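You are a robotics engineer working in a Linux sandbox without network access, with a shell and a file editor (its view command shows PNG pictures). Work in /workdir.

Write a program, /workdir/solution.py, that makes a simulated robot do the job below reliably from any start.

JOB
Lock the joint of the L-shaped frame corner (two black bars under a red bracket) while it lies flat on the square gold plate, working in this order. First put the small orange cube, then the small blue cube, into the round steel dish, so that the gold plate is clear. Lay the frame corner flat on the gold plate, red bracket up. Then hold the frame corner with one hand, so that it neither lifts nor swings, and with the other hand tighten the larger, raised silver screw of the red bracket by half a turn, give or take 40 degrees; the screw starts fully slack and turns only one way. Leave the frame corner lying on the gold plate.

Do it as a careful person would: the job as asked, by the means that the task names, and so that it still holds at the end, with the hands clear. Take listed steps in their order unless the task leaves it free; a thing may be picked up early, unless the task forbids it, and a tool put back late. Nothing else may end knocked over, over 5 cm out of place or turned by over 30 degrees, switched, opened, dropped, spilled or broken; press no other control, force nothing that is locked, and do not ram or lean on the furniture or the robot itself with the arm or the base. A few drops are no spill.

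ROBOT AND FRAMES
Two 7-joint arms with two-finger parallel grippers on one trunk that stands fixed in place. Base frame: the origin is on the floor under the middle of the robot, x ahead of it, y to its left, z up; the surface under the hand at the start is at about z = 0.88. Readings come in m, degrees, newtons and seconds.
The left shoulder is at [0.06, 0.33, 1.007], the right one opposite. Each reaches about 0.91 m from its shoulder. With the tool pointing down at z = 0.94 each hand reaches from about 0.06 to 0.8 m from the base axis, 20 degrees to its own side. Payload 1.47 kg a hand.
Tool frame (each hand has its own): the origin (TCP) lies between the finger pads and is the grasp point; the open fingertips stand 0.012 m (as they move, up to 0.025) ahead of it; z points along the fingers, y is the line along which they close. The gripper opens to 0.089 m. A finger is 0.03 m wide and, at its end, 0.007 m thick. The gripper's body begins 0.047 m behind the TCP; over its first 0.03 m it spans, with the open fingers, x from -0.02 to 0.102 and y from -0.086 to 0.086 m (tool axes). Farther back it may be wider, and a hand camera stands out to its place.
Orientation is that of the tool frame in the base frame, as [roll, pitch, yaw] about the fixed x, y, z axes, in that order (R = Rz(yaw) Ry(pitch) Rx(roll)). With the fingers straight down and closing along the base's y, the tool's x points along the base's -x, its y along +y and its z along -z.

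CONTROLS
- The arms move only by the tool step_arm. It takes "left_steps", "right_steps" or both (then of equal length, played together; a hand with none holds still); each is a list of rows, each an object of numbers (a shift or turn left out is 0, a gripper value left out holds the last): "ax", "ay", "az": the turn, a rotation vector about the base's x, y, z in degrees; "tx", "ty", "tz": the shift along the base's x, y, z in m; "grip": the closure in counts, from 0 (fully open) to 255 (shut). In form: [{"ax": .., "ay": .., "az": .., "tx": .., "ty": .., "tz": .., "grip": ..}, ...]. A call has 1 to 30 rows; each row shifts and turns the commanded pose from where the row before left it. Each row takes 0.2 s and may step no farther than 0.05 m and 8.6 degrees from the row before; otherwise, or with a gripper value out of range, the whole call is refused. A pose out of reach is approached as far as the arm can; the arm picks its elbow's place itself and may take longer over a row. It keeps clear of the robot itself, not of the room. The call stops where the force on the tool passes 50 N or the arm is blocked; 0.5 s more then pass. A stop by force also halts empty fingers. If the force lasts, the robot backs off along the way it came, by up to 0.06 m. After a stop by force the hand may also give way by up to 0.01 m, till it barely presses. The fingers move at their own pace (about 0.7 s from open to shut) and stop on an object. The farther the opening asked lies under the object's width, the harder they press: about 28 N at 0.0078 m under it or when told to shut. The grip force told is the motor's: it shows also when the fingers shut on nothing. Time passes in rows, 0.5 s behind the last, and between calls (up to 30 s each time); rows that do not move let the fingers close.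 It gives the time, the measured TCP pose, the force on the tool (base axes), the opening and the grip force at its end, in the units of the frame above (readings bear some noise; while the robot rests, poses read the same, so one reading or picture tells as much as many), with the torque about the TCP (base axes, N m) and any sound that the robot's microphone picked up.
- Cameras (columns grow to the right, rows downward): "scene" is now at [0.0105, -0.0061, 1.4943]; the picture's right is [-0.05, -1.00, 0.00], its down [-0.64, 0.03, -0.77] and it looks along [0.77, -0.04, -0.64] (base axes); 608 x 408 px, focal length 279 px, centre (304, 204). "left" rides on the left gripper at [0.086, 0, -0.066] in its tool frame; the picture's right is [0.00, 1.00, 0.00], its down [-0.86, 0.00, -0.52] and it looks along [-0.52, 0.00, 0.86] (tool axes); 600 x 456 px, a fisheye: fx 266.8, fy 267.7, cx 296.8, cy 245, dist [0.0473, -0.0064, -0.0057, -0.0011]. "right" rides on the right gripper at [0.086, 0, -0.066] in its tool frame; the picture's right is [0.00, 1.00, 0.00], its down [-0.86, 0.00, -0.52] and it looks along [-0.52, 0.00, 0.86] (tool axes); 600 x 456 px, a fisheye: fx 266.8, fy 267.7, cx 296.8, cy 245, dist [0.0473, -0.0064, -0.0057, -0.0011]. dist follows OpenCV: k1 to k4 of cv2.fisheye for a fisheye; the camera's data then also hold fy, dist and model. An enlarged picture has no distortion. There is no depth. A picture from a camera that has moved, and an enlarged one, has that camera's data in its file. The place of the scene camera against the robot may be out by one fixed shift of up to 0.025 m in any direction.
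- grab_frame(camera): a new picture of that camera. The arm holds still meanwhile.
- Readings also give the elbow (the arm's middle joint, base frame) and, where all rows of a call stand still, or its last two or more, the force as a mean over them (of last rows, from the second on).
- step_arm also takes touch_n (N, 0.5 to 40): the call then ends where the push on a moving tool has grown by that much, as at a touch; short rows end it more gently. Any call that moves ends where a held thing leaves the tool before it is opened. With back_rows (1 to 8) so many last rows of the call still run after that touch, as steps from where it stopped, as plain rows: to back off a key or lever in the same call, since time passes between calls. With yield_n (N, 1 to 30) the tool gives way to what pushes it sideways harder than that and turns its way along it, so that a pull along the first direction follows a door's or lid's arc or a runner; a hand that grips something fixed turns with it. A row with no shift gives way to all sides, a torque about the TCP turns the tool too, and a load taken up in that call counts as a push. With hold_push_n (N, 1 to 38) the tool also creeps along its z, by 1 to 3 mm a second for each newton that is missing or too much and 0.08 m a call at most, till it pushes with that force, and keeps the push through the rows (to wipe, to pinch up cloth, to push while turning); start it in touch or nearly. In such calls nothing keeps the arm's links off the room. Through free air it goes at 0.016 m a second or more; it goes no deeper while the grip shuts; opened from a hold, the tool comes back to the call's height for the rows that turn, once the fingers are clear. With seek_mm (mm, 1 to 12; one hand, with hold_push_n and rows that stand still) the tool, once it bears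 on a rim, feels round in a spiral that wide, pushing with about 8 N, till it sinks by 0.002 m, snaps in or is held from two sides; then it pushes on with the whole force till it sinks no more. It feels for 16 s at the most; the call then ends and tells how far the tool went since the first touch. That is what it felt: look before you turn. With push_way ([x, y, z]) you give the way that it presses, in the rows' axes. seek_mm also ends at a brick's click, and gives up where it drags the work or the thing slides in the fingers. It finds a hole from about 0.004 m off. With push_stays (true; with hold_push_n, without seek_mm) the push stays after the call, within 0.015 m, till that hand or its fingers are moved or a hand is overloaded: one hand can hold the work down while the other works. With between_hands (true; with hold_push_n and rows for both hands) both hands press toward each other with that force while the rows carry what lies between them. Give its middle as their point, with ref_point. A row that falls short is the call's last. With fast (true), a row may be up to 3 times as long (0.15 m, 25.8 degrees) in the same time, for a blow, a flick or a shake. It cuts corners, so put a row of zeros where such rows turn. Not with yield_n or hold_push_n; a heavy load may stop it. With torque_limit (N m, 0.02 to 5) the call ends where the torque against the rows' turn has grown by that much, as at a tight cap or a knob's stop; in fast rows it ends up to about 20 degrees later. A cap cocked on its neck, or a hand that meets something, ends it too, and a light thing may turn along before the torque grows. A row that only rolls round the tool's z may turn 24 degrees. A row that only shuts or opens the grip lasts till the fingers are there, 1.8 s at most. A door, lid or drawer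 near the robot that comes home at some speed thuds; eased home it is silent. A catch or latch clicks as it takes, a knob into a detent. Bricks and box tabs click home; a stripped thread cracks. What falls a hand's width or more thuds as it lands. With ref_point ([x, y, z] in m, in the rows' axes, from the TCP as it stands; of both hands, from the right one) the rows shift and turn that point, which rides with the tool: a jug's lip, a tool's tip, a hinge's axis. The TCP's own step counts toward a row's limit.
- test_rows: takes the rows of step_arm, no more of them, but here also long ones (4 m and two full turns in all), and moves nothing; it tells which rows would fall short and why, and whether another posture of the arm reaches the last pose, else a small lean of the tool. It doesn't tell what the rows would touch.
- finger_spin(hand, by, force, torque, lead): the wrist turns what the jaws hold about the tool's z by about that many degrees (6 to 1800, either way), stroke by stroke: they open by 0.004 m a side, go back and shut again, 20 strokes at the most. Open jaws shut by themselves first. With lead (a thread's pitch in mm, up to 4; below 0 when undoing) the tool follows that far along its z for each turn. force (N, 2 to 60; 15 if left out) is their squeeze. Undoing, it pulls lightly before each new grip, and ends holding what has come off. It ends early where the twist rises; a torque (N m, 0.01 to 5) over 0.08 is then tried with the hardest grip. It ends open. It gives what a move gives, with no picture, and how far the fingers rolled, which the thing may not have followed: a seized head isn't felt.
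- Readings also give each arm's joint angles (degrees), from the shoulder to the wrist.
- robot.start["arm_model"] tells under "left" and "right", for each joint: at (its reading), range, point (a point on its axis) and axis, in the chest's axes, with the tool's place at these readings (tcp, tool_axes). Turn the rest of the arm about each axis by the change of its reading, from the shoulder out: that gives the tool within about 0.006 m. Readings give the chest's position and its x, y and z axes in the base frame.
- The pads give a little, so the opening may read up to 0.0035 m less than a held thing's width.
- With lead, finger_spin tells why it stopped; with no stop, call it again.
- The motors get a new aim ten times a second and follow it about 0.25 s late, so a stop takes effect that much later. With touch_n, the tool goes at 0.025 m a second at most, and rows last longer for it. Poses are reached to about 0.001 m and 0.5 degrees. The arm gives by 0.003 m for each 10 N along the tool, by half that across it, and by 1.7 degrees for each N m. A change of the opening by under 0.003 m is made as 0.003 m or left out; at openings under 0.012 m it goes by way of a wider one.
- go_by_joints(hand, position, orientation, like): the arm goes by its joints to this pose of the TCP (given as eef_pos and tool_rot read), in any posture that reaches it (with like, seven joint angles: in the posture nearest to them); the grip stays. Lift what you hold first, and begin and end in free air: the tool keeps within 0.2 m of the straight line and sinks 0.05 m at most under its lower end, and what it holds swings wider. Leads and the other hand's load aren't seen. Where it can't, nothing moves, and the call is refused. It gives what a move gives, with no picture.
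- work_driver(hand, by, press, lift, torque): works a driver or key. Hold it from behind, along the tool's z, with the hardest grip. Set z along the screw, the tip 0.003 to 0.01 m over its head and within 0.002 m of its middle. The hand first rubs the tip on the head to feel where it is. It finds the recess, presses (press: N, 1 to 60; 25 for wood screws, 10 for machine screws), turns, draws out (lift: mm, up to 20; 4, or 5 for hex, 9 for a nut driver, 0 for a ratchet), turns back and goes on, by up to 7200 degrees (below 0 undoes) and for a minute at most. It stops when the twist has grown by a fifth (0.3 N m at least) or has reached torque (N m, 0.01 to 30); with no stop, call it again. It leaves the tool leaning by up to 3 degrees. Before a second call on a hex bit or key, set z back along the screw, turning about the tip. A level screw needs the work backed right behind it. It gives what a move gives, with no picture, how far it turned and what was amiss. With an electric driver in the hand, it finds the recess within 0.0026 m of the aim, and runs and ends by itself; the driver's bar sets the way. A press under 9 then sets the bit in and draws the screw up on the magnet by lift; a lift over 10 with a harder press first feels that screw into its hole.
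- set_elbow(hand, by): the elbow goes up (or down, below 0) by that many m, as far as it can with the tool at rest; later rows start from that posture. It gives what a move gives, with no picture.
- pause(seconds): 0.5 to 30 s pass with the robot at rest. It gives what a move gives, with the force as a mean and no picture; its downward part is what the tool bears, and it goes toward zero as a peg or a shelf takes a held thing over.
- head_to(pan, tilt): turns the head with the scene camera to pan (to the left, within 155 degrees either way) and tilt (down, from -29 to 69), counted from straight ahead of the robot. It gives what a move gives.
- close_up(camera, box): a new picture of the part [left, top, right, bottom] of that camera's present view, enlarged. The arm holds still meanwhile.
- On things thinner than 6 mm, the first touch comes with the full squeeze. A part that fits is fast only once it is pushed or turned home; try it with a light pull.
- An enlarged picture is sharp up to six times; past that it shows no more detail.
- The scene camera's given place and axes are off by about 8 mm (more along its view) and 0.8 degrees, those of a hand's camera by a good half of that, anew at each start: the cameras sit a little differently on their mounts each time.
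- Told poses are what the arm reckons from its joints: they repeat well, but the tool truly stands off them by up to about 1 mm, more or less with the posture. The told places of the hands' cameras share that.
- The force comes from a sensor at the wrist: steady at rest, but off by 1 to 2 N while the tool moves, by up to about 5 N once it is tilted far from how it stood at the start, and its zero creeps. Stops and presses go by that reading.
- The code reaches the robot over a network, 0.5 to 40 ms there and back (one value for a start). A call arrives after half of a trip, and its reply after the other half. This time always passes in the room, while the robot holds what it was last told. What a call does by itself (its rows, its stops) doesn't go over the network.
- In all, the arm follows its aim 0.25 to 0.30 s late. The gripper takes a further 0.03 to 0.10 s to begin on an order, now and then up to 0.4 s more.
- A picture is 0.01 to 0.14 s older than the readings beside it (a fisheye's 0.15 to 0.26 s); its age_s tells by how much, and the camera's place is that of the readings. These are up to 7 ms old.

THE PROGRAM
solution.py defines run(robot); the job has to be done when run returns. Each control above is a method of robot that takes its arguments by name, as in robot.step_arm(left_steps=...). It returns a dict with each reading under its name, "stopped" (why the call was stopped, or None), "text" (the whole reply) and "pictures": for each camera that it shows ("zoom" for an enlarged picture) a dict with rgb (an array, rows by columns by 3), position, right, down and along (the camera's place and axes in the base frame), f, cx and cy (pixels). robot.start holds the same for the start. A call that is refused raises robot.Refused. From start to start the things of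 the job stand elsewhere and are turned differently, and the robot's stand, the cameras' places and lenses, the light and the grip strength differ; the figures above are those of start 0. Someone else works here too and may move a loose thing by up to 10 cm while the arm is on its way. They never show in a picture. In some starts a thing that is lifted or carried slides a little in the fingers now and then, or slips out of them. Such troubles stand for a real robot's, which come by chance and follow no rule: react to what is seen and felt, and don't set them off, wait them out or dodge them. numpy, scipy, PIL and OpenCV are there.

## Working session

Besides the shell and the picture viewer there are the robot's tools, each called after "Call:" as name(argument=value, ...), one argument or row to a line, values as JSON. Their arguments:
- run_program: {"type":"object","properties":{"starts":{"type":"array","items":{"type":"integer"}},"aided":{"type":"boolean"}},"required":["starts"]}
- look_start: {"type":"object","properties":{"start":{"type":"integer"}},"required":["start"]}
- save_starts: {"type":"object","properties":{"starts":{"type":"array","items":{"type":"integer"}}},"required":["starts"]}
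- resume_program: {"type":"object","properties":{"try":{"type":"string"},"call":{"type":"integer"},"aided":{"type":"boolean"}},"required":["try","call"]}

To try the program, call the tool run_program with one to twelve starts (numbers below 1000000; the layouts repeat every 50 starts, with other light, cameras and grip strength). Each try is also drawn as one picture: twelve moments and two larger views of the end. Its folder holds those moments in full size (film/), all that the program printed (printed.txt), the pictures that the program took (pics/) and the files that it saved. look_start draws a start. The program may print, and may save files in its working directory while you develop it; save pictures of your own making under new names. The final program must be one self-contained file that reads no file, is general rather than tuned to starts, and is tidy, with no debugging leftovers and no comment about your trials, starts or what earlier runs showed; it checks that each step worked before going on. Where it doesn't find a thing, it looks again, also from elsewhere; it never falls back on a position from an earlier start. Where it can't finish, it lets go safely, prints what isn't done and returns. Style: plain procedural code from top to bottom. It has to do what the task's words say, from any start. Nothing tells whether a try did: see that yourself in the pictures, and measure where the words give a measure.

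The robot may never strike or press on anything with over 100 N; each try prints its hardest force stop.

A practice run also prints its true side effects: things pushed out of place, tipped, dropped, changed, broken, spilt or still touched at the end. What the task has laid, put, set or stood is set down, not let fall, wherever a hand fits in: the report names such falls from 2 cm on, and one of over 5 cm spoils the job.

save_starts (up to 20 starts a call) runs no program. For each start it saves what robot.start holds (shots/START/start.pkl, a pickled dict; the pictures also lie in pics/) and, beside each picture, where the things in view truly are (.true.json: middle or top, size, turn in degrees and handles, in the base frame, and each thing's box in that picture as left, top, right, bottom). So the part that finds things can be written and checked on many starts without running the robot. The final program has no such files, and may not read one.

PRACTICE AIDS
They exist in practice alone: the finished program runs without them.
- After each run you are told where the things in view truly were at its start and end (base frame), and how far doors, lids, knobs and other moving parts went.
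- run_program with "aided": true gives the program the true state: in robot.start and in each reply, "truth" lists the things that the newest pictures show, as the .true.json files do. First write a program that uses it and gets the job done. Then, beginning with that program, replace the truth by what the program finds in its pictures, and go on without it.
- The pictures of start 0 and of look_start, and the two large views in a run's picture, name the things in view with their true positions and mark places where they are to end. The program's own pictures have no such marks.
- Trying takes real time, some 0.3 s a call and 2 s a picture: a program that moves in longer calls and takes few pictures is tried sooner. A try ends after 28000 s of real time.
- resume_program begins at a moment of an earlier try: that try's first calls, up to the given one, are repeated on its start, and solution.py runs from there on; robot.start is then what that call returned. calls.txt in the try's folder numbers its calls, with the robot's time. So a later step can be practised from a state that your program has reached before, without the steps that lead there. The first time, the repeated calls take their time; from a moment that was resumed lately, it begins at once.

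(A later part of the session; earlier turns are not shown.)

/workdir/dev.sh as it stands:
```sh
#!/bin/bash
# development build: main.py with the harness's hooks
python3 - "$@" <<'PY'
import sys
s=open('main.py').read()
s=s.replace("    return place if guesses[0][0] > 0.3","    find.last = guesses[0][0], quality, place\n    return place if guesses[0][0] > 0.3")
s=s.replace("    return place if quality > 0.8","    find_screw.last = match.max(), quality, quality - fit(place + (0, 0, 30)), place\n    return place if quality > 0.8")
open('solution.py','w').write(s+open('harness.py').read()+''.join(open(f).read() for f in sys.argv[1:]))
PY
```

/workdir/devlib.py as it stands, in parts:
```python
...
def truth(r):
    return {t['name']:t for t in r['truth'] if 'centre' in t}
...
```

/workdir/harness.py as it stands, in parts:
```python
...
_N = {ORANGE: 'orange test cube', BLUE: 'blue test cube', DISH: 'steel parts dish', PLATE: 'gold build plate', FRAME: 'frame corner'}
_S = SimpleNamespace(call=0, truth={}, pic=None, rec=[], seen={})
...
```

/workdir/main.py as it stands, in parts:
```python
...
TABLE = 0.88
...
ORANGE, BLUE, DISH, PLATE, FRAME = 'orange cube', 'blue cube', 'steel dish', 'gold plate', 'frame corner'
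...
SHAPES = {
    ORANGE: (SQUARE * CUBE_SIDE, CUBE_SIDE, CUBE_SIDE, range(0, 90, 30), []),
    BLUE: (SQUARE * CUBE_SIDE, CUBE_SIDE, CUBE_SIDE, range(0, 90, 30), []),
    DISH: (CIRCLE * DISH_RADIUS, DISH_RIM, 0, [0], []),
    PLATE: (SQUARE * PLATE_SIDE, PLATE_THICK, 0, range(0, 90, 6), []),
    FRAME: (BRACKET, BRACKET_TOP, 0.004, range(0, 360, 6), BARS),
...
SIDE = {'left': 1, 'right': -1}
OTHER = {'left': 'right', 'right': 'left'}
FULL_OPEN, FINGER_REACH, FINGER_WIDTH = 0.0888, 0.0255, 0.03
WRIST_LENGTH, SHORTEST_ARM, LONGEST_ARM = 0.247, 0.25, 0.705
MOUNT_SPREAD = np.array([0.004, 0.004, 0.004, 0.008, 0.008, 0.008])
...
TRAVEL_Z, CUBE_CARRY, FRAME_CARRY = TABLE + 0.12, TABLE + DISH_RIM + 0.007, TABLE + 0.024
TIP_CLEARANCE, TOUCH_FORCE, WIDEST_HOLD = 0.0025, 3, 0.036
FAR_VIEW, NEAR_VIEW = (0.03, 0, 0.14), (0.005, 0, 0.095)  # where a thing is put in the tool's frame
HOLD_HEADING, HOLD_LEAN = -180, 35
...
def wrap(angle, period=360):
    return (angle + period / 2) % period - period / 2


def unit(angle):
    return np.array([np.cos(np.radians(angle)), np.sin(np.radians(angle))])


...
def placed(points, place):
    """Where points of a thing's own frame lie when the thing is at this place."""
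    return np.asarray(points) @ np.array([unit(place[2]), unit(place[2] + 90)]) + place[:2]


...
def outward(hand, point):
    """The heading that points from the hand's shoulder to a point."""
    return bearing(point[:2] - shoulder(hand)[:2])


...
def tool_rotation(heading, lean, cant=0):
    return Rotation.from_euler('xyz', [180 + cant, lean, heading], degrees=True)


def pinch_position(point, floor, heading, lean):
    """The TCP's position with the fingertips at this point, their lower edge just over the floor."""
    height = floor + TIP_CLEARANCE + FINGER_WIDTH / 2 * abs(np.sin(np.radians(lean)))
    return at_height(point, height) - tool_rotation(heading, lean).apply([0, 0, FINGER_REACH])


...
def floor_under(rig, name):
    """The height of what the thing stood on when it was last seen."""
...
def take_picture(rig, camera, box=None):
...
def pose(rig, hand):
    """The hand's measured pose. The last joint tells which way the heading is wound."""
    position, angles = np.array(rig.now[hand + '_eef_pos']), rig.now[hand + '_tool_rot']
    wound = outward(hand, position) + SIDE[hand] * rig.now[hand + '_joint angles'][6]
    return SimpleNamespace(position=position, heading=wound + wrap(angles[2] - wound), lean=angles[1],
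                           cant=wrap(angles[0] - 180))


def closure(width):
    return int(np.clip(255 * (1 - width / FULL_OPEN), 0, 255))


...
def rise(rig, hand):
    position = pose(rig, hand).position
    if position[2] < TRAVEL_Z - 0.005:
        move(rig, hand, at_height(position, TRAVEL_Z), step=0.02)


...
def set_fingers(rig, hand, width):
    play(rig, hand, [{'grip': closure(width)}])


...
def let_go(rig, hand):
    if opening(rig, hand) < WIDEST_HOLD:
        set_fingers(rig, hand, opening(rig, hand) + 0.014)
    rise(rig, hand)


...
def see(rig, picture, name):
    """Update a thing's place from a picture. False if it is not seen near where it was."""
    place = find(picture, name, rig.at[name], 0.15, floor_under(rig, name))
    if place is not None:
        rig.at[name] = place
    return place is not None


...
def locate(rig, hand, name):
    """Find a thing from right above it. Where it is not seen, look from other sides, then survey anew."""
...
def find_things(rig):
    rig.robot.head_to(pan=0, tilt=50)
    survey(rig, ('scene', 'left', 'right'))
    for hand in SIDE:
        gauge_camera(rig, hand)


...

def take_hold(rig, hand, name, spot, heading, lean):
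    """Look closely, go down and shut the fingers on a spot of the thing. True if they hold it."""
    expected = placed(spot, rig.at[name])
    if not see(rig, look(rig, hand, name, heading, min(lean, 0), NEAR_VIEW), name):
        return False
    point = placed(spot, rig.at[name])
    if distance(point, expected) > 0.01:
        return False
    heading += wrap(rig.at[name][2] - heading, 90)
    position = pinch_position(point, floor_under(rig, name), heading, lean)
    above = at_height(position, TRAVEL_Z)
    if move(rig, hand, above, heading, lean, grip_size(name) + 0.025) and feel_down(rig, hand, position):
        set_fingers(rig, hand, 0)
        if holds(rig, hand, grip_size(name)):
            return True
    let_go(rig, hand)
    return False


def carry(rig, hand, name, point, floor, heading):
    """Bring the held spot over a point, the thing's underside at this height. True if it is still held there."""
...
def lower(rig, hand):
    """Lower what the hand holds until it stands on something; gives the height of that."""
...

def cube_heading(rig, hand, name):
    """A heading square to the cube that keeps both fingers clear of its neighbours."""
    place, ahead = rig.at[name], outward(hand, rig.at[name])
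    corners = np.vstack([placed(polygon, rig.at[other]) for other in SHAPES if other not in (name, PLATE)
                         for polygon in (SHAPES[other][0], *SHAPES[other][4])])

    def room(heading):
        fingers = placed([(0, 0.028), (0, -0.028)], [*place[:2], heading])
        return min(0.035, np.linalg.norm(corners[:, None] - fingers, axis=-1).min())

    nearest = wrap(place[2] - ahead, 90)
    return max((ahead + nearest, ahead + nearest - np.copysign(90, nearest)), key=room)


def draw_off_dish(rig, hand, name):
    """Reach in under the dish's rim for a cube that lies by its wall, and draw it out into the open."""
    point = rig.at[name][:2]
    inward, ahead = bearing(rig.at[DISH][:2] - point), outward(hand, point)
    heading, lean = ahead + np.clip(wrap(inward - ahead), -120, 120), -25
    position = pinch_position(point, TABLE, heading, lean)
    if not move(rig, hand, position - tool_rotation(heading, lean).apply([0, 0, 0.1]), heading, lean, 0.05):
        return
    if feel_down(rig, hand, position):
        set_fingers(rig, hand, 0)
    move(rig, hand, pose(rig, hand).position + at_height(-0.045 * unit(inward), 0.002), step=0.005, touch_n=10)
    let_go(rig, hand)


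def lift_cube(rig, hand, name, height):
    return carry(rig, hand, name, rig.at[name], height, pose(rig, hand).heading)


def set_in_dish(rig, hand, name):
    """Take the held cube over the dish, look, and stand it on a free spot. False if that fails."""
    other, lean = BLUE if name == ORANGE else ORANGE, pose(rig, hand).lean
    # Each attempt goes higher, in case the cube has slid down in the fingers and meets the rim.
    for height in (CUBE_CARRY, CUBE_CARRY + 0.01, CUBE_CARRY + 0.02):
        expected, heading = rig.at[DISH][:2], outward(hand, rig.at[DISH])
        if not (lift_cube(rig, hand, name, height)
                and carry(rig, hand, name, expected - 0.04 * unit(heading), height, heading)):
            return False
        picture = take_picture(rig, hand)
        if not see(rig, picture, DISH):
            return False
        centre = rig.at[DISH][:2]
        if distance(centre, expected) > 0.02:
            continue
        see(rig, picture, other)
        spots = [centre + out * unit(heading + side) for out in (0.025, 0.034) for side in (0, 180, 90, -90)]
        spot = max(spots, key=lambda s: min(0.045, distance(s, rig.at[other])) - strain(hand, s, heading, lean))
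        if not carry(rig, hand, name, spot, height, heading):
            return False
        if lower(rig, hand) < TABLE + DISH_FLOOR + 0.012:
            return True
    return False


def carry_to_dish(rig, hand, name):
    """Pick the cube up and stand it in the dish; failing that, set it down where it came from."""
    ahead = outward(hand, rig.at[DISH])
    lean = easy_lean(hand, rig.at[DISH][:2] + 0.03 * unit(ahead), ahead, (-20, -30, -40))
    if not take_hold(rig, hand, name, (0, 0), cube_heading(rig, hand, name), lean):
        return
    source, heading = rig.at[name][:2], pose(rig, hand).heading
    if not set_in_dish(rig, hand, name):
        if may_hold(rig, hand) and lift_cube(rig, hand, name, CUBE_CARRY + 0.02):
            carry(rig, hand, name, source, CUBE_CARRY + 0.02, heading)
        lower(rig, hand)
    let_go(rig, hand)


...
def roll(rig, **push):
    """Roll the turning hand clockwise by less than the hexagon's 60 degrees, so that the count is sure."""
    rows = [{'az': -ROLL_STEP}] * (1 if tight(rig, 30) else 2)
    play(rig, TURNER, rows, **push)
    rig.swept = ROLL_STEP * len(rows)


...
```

```bash
cd /workdir && cp main.py main_v3.py && python3 - <<'E'
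s=open('main.py').read()
a=s.index("def cube_heading("); b=s.index("def draw_off_dish(")
s=s[:a]+'''def cube_grips(rig, hand, name):
    """Two grips square to the cube, each a heading and a shift along it, the one with more finger room first."""
    picture = take_picture(rig, hand)
    for neighbour in (OTHER[name], FRAME):
        see(rig, picture, neighbour)
    outlines = [placed(polygon, rig.at[neighbour]) for neighbour in (OTHER[name], FRAME, DISH)
                for polygon in (SHAPES[neighbour][0], *SHAPES[neighbour][4])]
    edges = np.vstack([np.linspace(outline, np.roll(outline, 1, axis=0), 8).reshape(-1, 2) for outline in outlines])
    place, ahead = rig.at[name], outward(hand, rig.at[name])

    def room(heading, shift):
        around = placed(edges - place[:2], [-shift, 0, -heading])
        return np.maximum(FINGER_SWEEP[0] - around, around - FINGER_SWEEP[1]).max(axis=-1).min()

    nearest = wrap(place[2] - ahead, 90)
    grips = [(heading, max((0, 0.006, -0.006, 0.012), key=lambda shift: min(0.003, room(heading, shift))))
             for heading in (ahead + nearest, ahead + nearest - np.copysign(90, nearest))]
    return sorted(grips, key=lambda grip: -min(0.018, room(*grip)))


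'''+s[b:]
s=s.replace("OTHER = {'left': 'right', 'right': 'left'}","OTHER = {'left': 'right', 'right': 'left', ORANGE: BLUE, BLUE: ORANGE}")
s=s.replace("WRIST_LENGTH, SHORTEST_ARM","FINGER_SWEEP = np.array([(-0.022, -0.031), (0.014, 0.031)])  # the ground they cover in taking a cube\nWRIST_LENGTH, SHORTEST_ARM",1)
s=s.replace("def take_hold(rig, hand, name, spot, heading, lean):","def take_hold(rig, hand, name, spot, heading, lean, shift=0):")
s=s.replace("position = pinch_position(point, floor_under(rig, name), heading, lean)\n    above","position = pinch_position(point + shift * unit(heading), floor_under(rig, name), heading, lean)\n    above")
s=s.replace('''def closure(width):''','''def fingertips(rig, hand):
    now = pose(rig, hand)
    return now.position + tool_rotation(now.heading, now.lean).apply([0, 0, FINGER_REACH])


def closure(width):''')
s=s.replace("return carry(rig, hand, name, rig.at[name], height, pose(rig, hand).heading)","return carry(rig, hand, name, fingertips(rig, hand), height, pose(rig, hand).heading)")
s=s.replace("other, lean = BLUE if name == ORANGE else ORANGE, pose(rig, hand).lean","other, lean = OTHER[name], pose(rig, hand).lean")
s=s.replace('''    if not take_hold(rig, hand, name, (0, 0), cube_heading(rig, hand, name), lean):
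        return
    source, heading = rig.at[name][:2], pose(rig, hand).heading
''','''    grips = cube_grips(rig, hand, name)
    if not any(take_hold(rig, hand, name, (0, 0), heading, lean, shift) for heading, shift in grips):
        return
    source, heading = fingertips(rig, hand), pose(rig, hand).heading
''')
open('main.py','w').write(s)
E
diff main_v3.py main.py; awk 'length>120' main.py
```

```text
49c49
< OTHER = {'left': 'right', 'right': 'left'}
---
> OTHER = {'left': 'right', 'right': 'left', ORANGE: BLUE, BLUE: ORANGE}
50a51
> FINGER_SWEEP = np.array([(-0.022, -0.031), (0.014, 0.031)])  # the ground they cover in taking a cube
327a329,333
> def fingertips(rig, hand):
>     now = pose(rig, hand)
>     return now.position + tool_rotation(now.heading, now.lean).apply([0, 0, FINGER_REACH])
> 
> 
509c515
< def take_hold(rig, hand, name, spot, heading, lean):
---
> def take_hold(rig, hand, name, spot, heading, lean, shift=0):
518c524
<     position = pinch_position(point, floor_under(rig, name), heading, lean)
---
>     position = pinch_position(point + shift * unit(heading), floor_under(rig, name), heading, lean)
549,550c555,562
< def cube_heading(rig, hand, name):
<     """A heading square to the cube that keeps both fingers clear of its neighbours."""
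---
> def cube_grips(rig, hand, name):
>     """Two grips square to the cube, each a heading and a shift along it, the one with more finger room first."""
>     picture = take_picture(rig, hand)
>     for neighbour in (OTHER[name], FRAME):
>         see(rig, picture, neighbour)
>     outlines = [placed(polygon, rig.at[neighbour]) for neighbour in (OTHER[name], FRAME, DISH)
>                 for polygon in (SHAPES[neighbour][0], *SHAPES[neighbour][4])]
>     edges = np.vstack([np.linspace(outline, np.roll(outline, 1, axis=0), 8).reshape(-1, 2) for outline in outlines])
552,553d563
<     corners = np.vstack([placed(polygon, rig.at[other]) for other in SHAPES if other not in (name, PLATE)
<                          for polygon in (SHAPES[other][0], *SHAPES[other][4])])
555,557c565,567
<     def room(heading):
<         fingers = placed([(0, 0.028), (0, -0.028)], [*place[:2], heading])
<         return min(0.035, np.linalg.norm(corners[:, None] - fingers, axis=-1).min())
---
>     def room(heading, shift):
>         around = placed(edges - place[:2], [-shift, 0, -heading])
>         return np.maximum(FINGER_SWEEP[0] - around, around - FINGER_SWEEP[1]).max(axis=-1).min()
560c570,572
<     return max((ahead + nearest, ahead + nearest - np.copysign(90, nearest)), key=room)
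---
>     grips = [(heading, max((0, 0.006, -0.006, 0.012), key=lambda shift: min(0.003, room(heading, shift))))
>              for heading in (ahead + nearest, ahead + nearest - np.copysign(90, nearest))]
>     return sorted(grips, key=lambda grip: -min(0.018, room(*grip)))
578c590
<     return carry(rig, hand, name, rig.at[name], height, pose(rig, hand).heading)
---
>     return carry(rig, hand, name, fingertips(rig, hand), height, pose(rig, hand).heading)
583c595
<     other, lean = BLUE if name == ORANGE else ORANGE, pose(rig, hand).lean
---
>     other, lean = OTHER[name], pose(rig, hand).lean
610c622,623
<     if not take_hold(rig, hand, name, (0, 0), cube_heading(rig, hand, name), lean):
---
>     grips = cube_grips(rig, hand, name)
>     if not any(take_hold(rig, hand, name, (0, 0), heading, lean, shift) for heading, shift in grips):
612c625
<     source, heading = rig.at[name][:2], pose(rig, hand).heading
---
>     source, heading = fingertips(rig, hand), pose(rig, hand).heading
```

```bash
cd /workdir && ./dev.sh
```

```text
(no output)
```

Call:
run_program(
  starts=[214],
  aided=true,
)

```text
start 214: the program ran to its end; ended at 328 s after 212 calls; force stops 0; side effects: none; picture: runs/043_start214/film.png
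truly, at the start (base frame, m): orange test cube middle [0.47, 0.02, 0.891], turned -90.0 degrees; steel parts dish middle [0.65, 0.156, 0.901], turned -157.0 degrees; blue test cube middle [0.43, 0.08, 0.891], turned -90.0 degrees; frame corner middle [0.611, -0.058, 0.889], turned -13.0 degrees; gold build plate top [0.45, 0.05, 0.881], turned -90.0 degrees; spares case latch middle [0.606, -0.28, 0.965], slid to 0.0 (shut 0.0, open 0.026); gold build plate middle [0.45, 0.05, 0.881], turned -90.0 degrees; spares case lid middle [0.666, -0.323, 0.977], turned to -0.0 degrees (shut 0.0, open 96.0); spares case middle [0.664, -0.321, 0.924], turned -125.0 degrees; glass wash jar middle [0.59, 0.47, 0.925], turned -90.0 degrees
truly, at the end (base frame, m): orange test cube middle [0.676, 0.149, 0.904], turned -106.0 degrees; steel parts dish middle [0.65, 0.156, 0.901], turned -157.0 degrees; blue test cube middle [0.626, 0.163, 0.904], turned -106.0 degrees; frame corner middle [0.449, 0.05, 0.891], turned 180.0 degrees; gold build plate top [0.45, 0.05, 0.881], turned -90.0 degrees; frame corner screw middle [0.471, 0.081, 0.903], turned to 181.4 degrees (shut 0.0, open 1440.0); spares case latch middle [0.606, -0.28, 0.965], slid to 0.0 (shut 0.0, open 0.026); glass wash jar middle [0.59, 0.47, 0.925], turned -90.0 degrees; spares case lid middle [0.666, -0.323, 0.977], turned to -0.0 degrees (shut 0.0, open 96.0)
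truly, parts that move: spares case latch slides from 0 (shut) to 26 (open) mm: 0 at the start, 0 to 0 on the way, 0 at the end; spares case lid turns from 0 (shut) to 96 (open) degrees: -0 at the start, -0 to -0 on the way, -0 at the end; frame corner screw turns from 0 (shut) to 1440 (open) degrees: 0 at the start, 0 to 181.4 on the way, 181.4 at the end; filament dryer dial turns from 0 (shut) to 180 (open) degrees: 0 at the start, 0 to 0 on the way, 0 at the end; filament dryer lid turns from 0 (shut) to 105 (open) degrees: -0 at the start, -0 to -0 on the way, -0 at the end
Done: the screw is tightened by 181 degrees.
```

```bash
cd /workdir && grep -v "screw\|fingers" runs/043_start214/log.txt | cut -c1-190 | sed -n 18,60p
```

```text
  040_left steel dish OK  m 0.91 c 0.93 [0.6497 0.1559] 6.1 err [-0.3 -0.1] yaw 0.0
  043_left orange cube OK  m 0.93 c 0.98 [0.4702 0.0202] -1.1 err [0.2 0.2] yaw -1.1
  045_left blue cube OK  m 0.84 c 0.77 [0.4312 0.0802] -0.6 err [1.2 0.2] yaw -0.6
  045_left frame corner OK  m 0.46 c 0.62 [ 0.6102 -0.0573] 347.4 err [-0.8  0.7] yaw 0.4
  048_left orange cube OK  m 0.90 c 1.00 [0.4713 0.0206] 89.3 err [1.3 0.6] yaw -0.7
51 take_hold left ['orange cube'] -> False [0.4626, 0.0212, 0.9999] h -1 l -20 w 0.0447 0.0 F [0.4, -0.2, 0.0] T [0.02, 0.06, -0.01] elb 1.30
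  054_left orange cube OK  m 0.91 c 0.97 [0.483 0.046] -0.6 err [-0. -1.] yaw -0.6
54 take_hold left ['orange cube'] -> False [0.471, 0.0575, 0.9997] h -91 l -20 w 0.0887 0.1 F [-0.1, -0.4, -0.1] T [0.06, -0.02, -0.01] elb 1.30
  057_left steel dish OK  m 0.91 c 0.94 [0.6494 0.1555] 2.7 err [-0.6 -0.5] yaw 0.0
  060_left orange cube OK  m 0.91 c 0.98 [0.4834 0.0477] -0.5 err [0.4 0.7] yaw -0.5
  062_left blue cube OK  m 0.82 c 0.78 [0.4308 0.0806] -0.6 err [0.8 0.6] yaw -0.6
  062_left frame corner OK  m 0.46 c 0.61 [ 0.6101 -0.0588] 345.7 err [-0.9 -0.8] yaw -1.3
  065_left orange cube OK  m 0.88 c 0.99 [0.4842 0.0483] 89.6 err [1.2 1.3] yaw -0.4
68 take_hold left ['orange cube'] -> True [0.4752, 0.0481, 0.9126] h -0 l -20 w 0.02 28.2 F [0.2, -0.7, 0.2] T [0.09, 0.03, 0.03] elb 1.30
  072_left steel dish OK  m 0.81 c 0.81 [0.6523 0.1544] 14.0 err [ 2.3 -1.6] yaw 0.0
  072_left blue cube NONE m 0.00 c 0.00 [0.5537 0.2116] -23.5 err [123.7 131.6] yaw -23.5
74 lower left [] -> 0.8933075360200743 [0.6678, 0.1499, 0.9249] h -16 l -20 w 0.02 28.5 F [0.5, -0.5, 0.5] T [0.06, 0.05, 0.01] elb 1.26
  079_left steel dish OK  m 0.86 c 0.91 [0.6488 0.156 ] -0.6 err [-1.2 -0. ] yaw 0.0
  082_left orange cube OK  m 0.82 c 0.99 [0.676 0.148] -16.3 err [ 0. -1.] yaw -0.3
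  085_left steel dish OK  m 0.86 c 0.91 [0.6488 0.156 ] 8.3 err [-1.2 -0. ] yaw 0.0
  088_left blue cube OK  m 0.78 c 0.92 [0.4307 0.0802] 89.2 err [0.7 0.2] yaw -0.8
  090_left orange cube NONE m 0.00 c 0.00 [ 0.5259 -0.0017] -5.0 err [-150.1 -150.7] yaw 11.0
  090_left frame corner NONE m 0.00 c 0.00 [ 0.4523 -0.1928] 0.0 err [-158.7 -134.8] yaw 13.0
  093_left blue cube OK  m 0.76 c 0.97 [0.4316 0.0806] -0.4 err [1.6 0.6] yaw -0.4
96 take_hold left ['blue cube'] -> True [0.4228, 0.0804, 0.9129] h -0 l -20 w 0.02 27.9 F [0.4, -0.2, 0.3] T [0.03, 0.07, 0.0] elb 1.30
  100_left steel dish OK  m 0.78 c 0.87 [0.651  0.1553] 4.0 err [ 1.  -0.7] yaw 0.0
  100_left orange cube OK  m 0.81 c 1.00 [0.676  0.1478] 73.9 err [-0.  -1.2] yaw -0.1
102 lower left [] -> 0.8936075360200745 [0.6185, 0.1643, 0.9252] h -16 l -20 w 0.02 28.0 F [0.2, -0.5, 0.3] T [0.06, 0.04, 0.01] elb 1.28
  107_left steel dish OK  m 0.90 c 0.93 [0.6487 0.1562] 3.4 err [-1.3  0.2] yaw 0.0
  110_left blue cube OK  m 0.81 c 0.94 [0.626  0.1626] -17.1 err [ 0.  -0.4] yaw -1.1
  113_left gold plate OK  m 0.66 c 0.93 [0.4498 0.0501] 89.6 err [-0.2  0.1] yaw -0.4
  117_right frame corner OK  m 0.76 c 0.94 [ 0.6123 -0.0586] 346.7 err [ 1.3 -0.6] yaw -0.3
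  120_right frame corner OK  m 0.72 c 0.95 [ 0.6124 -0.0587] 346.7 err [ 1.4 -0.7] yaw -0.3
123 take_hold right ['frame corner'] -> True [0.6115, -0.0905, 0.9098] h -13 l -15 w 0.0147 28.1 F [0.1, 0.2, 0.0] T [-0.01, 0.01, -0.03] elb 1.26
130 lower right [] -> 0.8799055572374307 [0.4436, 0.0815, 0.911] h 179 l -15 w 0.0147 27.9 F [0.0, 0.3, 0.3] T [-0.02, 0.03, 0.0] elb 1.24
  136_left gold plate OK  m 0.45 c 0.68 [0.4499 0.0502] -0.4 err [-0.1  0.2] yaw -0.4
  139_left frame corner OK  m 0.66 c 0.93 [0.4494 0.0506] 179.6 err [ 0.4 -0.4] yaw -0.4
  142_left frame corner OK  m 0.74 c 0.96 [0.4487 0.0511] 179.1 err [-0.3  0.1] yaw -0.9
145 take_hold left ['frame corner'] -> True [0.3901, 0.0826, 0.9129] h -181 l 35 w 0.0147 27.6 F [0.4, -0.6, -0.3] T [0.06, 0.03, 0.0] elb 1.30
  mount [-1.7  1.3 -4.4  3.  -0.6  2.9] [0.4728 0.0808] miss 0.20
161 station [0.4728 0.0808 0.9263] [0.4727, 0.0804, 0.9264]
  196_left gold plate OK  m 0.45 c 0.68 [0.4503 0.0503] -0.0 err [0.3 0.3] yaw -0.0
  199_left frame corner OK  m 0.66 c 0.93 [0.4493 0.0504] 179.7 err [0.3 0.4] yaw -0.3
```

```bash
cd /workdir && cat > mc_grip.py <<'E'
import numpy as np, main as m
from types import SimpleNamespace
m.take_picture=lambda *a:None; m.see=lambda *a:True
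rng=np.random.default_rng(0)
def dense(p): return np.linspace(p,np.roll(p,1,axis=0),20).reshape(-1,2)
res=[]
for i in range(4000):
    o=np.array([0.46,0.05,rng.uniform(0,90)]); d=rng.uniform(0.02,0.05)*m.unit(rng.uniform(0,360))
    b=np.array([*(o[:2]+d),rng.uniform(0,90) if i%2 else o[2]])
    A,B=dense(m.placed(m.SQUARE*.02,o)),dense(m.placed(m.SQUARE*.02,b))
    gap=np.linalg.norm(A[:,None]-B,axis=-1).min()
    if gap<0.002: continue
    rig=SimpleNamespace(at={m.ORANGE:o,m.BLUE:b,m.FRAME:np.array([0.5,-0.3,0]),m.DISH:np.array([0.7,0.2,0])})
    h,s=m.cube_grips(rig,'left',m.ORANGE)[0]
    ar=m.placed(B-o[:2],[-s,0,-h]); r=np.maximum(m.FINGER_SWEEP[0]-ar,ar-m.FINGER_SWEEP[1]).max(axis=-1).min()
    res.append((gap,r,s,i%2))
res=np.array(res)
for lo,hi in((2,4),(4,6),(6,9),(9,13),(13,40)):
    k=(res[:,0]*1000>=lo)&(res[:,0]*1000<hi)
    print(lo,hi,k.sum(),'min room %.1f'%(res[k,1].min()*1000),'frac<1mm %.2f'%np.mean(res[k,1]<0.001),{s:int((res[k,2]==s).sum()) for s in (0,.006,-.006,.012)})
E
python3 mc_grip.py
```

```text
2 4 329 min room -4.2 frac<1mm 0.11 {0: 0, 0.006: 0, -0.006: 182, 0.012: 147}
4 6 255 min room -3.1 frac<1mm 0.06 {0: 0, 0.006: 0, -0.006: 127, 0.012: 128}
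6 9 418 min room -0.2 frac<1mm 0.02 {0: 109, 0.006: 0, -0.006: 109, 0.012: 200}
9 13 521 min room 2.2 frac<1mm 0.00 {0: 228, 0.006: 185, -0.006: 47, 0.012: 61}
13 40 1807 min room 3.0 frac<1mm 0.00 {0: 1484, 0.006: 218, -0.006: 49, 0.012: 56}
```

```bash
cd /workdir && python3 - <<'E'
s=open('main.py').read()
s=s.replace("max((0, 0.006, -0.006, 0.012), key=lambda shift: min(0.003, room(heading, shift)))","max(GRIP_SHIFTS, key=lambda shift: min(0.003, room(heading, shift)))")
s=s.replace("FAR_VIEW, NEAR_VIEW =","GRIP_SHIFTS = (0, 0.004, -0.004, 0.008, -0.008, 0.012, 0.015)\nFAR_VIEW, NEAR_VIEW =",1)
open('main.py','w').write(s)
E
sed -i 's/(0,.006,-.006,.012)/m.GRIP_SHIFTS/' mc_grip.py; python3 mc_grip.py
cat > t_close.py <<'E'


def _job(robot):
    rig = SimpleNamespace(robot=robot, now=dict(robot.start), at={}, mount={}, hexagon=None, swept=0, turned=0)
    find_things(rig)
    hand = 'left'
    # (offset from blue, heading for setting it down, extra yaw)
    for off, head in [((0.0235, 0.004), 0), ((-0.0235, -0.005), 0), ((0.003, -0.0235), -90), ((0.024, -0.024), 0), ((-0.024, -0.024), 0), ((0.019, -0.021), 40), ((-0.021, -0.02), -135)]:
        locate(rig, hand, BLUE); blue = rig.at[BLUE].copy()
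        locate(rig, hand, ORANGE)
        h0 = head + wrap(rig.at[ORANGE][2] - head, 90)
        sh = 0.009 * np.sign(np.dot(off, unit(head)))
        if not take_hold(rig, hand, ORANGE, (0, 0), h0, 0, sh):
            continue
        lift_cube(rig, hand, ORANGE, TABLE + 0.03)
        carry(rig, hand, ORANGE, blue[:2] + off + sh * unit(head), TABLE + 0.03, head)
        lower(rig, hand); set_fingers(rig, hand, 0.026); rise(rig, hand)
        locate(rig, hand, ORANGE)
        grips = cube_grips(rig, hand, ORANGE)
        print('!! ARR', np.round((rig.at[ORANGE] - rig.at[BLUE]) * (1000, 1000, 1), 1), [(round(h), s) for h, s in grips])
        b0 = np.array(_S.truth[_N[BLUE]]['centre'])
        ok = [take_hold(rig, hand, ORANGE, (0, 0), grips[0][0], -20, grips[0][1])]
        if not ok[0]:
            ok.append(take_hold(rig, hand, ORANGE, (0, 0), grips[1][0], -20, grips[1][1]))
        if ok[-1]:
            ok.append(lift_cube(rig, hand, ORANGE, CUBE_CARRY))
            ok.append(carry(rig, hand, ORANGE, blue[:2] + (0.04, -0.07), CUBE_CARRY, -30))
            lower(rig, hand); let_go(rig, hand)
        locate(rig, hand, BLUE)
        print('!! RES', ok, 'blue moved', np.round((np.array(_S.truth[_N[BLUE]]['centre']) - b0) * 1000, 1))


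_run = _job
E
./dev.sh t_close.py
```

```text
2 4 329 min room -1.2 frac<1mm 0.05 {0: 0, 0.004: 0, -0.004: 59, 0.008: 0, -0.008: 120, 0.012: 49, 0.015: 101}
4 6 255 min room -0.1 frac<1mm 0.01 {0: 0, 0.004: 0, -0.004: 96, 0.008: 0, -0.008: 32, 0.012: 107, 0.015: 20}
6 9 418 min room 1.8 frac<1mm 0.00 {0: 102, 0.004: 0, -0.004: 82, 0.008: 100, -0.008: 32, 0.012: 84, 0.015: 18}
9 13 521 min room 2.9 frac<1mm 0.00 {0: 226, 0.004: 80, -0.004: 32, 0.008: 127, -0.008: 21, 0.012: 26, 0.015: 9}
13 40 1807 min room 3.0 frac<1mm 0.00 {0: 1482, 0.004: 171, -0.004: 34, 0.008: 71, -0.008: 15, 0.012: 16, 0.015: 18}
```

Call:
run_program(
  starts=[0],
  aided=true,
)

```text
start 0: the program ran to its end; ended at 418 s after 271 calls; force stops 0; side effects: none; picture: runs/044_start0/film.png
truly, at the start (base frame, m): orange test cube middle [0.47, 0.02, 0.891], turned -90.0 degrees; steel parts dish middle [0.653, -0.011, 0.901], turned 167.0 degrees; blue test cube middle [0.43, 0.08, 0.891], turned -90.0 degrees; frame corner middle [0.441, -0.29, 0.889], turned 124.0 degrees; gold build plate top [0.45, 0.05, 0.881], turned -90.0 degrees; gold build plate middle [0.45, 0.05, 0.881], turned -90.0 degrees; spares case latch middle [0.606, -0.28, 0.965], slid to 0.0 (shut 0.0, open 0.026); spares case lid middle [0.666, -0.323, 0.977], turned to -0.0 degrees (shut 0.0, open 96.0); spares case middle [0.664, -0.321, 0.924], turned -125.0 degrees
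truly, at the end (base frame, m): orange test cube middle [0.445, 0.06, 0.891], turned 29.0 degrees; steel parts dish middle [0.653, -0.011, 0.901], turned 167.0 degrees; blue test cube middle [0.428, 0.085, 0.891], turned -84.0 degrees; frame corner middle [0.441, -0.29, 0.889], turned 124.0 degrees; gold build plate top [0.45, 0.05, 0.881], turned -90.0 degrees; frame corner screw middle [0.479, -0.291, 0.902], turned to 0.0 degrees (shut 0.0, open 1440.0); gold build plate middle [0.45, 0.05, 0.881], turned -90.0 degrees; white test cube middle [0.788, -0.01, 0.89], turned -65.0 degrees; spares case latch middle [0.606, -0.28, 0.965], slid to 0.0 (shut 0.0, open 0.026); spares case lid middle [0.666, -0.323, 0.977], turned to -0.0 degrees (shut 0.0, open 96.0); filament dryer cord middle [0.859, 0.141, 0.891]; glass wash jar middle [0.59, 0.47, 0.925], turned -90.0 degrees; spares case middle [0.664, -0.321, 0.924], turned -125.0 degrees
truly, parts that move: spares case latch slides from 0 (shut) to 26 (open) mm: 0 at the start, 0 to 0 on the way, 0 at the end; spares case lid turns from 0 (shut) to 96 (open) degrees: -0 at the start, -0 to -0 on the way, -0 at the end; filament dryer dial turns from 0 (shut) to 180 (open) degrees: 0 at the start, 0 to 0 on the way, 0 at the end; frame corner screw turns from 0 (shut) to 1440 (open) degrees: 0 at the start, 0 to 0 on the way, 0 at the end
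!! ARR [23.9  4.  -1.9] [(-1, 0.012), (-91, -0.008)]
!! RES [True, True, True] blue moved [0. 0. 0.]
!! ARR [-22.7  -4.9  -0. ] [(0, -0.008), (-90, 0.015)]
!! RES [True, True, True] blue moved [0. 0. 0.]
!! ARR [  4.9 -23.4   0.3] [(-90, 0.012), (0, 0.015)]
142 !! STOP stopped in row 9 (left hand): the held thing left the tool; the commanded pose is now the measured one
!! RES [True, True, False] blue moved [0. 0. 0.]
!! ARR [ 23.6 -24.2   1.1] [(-89, 0.012), (1, 0.012)]
179 !! STOP stopped in row 18 (left hand): the held thing left the tool; the commanded pose is now the measured one
!! RES [True, True, True] blue moved [0. 0. 0.]
!! ARR [-23.8 -23.9 -90.1] [(-90, 0.012), (0, -0.004)]
!! RES [True, True, True] blue moved [0. 0. 0.]
236 !! STOP stopped in row 3 (left hand): the held thing left the tool; the commanded pose is now the measured one
!! ARR [ 29.7 -38.1 -48.6] [(-49, 0), (41, 0)]
250 !! STOP stopped in row 3 (left hand): the held thing left the tool; the commanded pose is now the measured one
!! RES [True, False, False] blue moved [-2.  5.  0.]
```

```bash
cd /workdir && ./dev.sh
```

```text
(no output)
```

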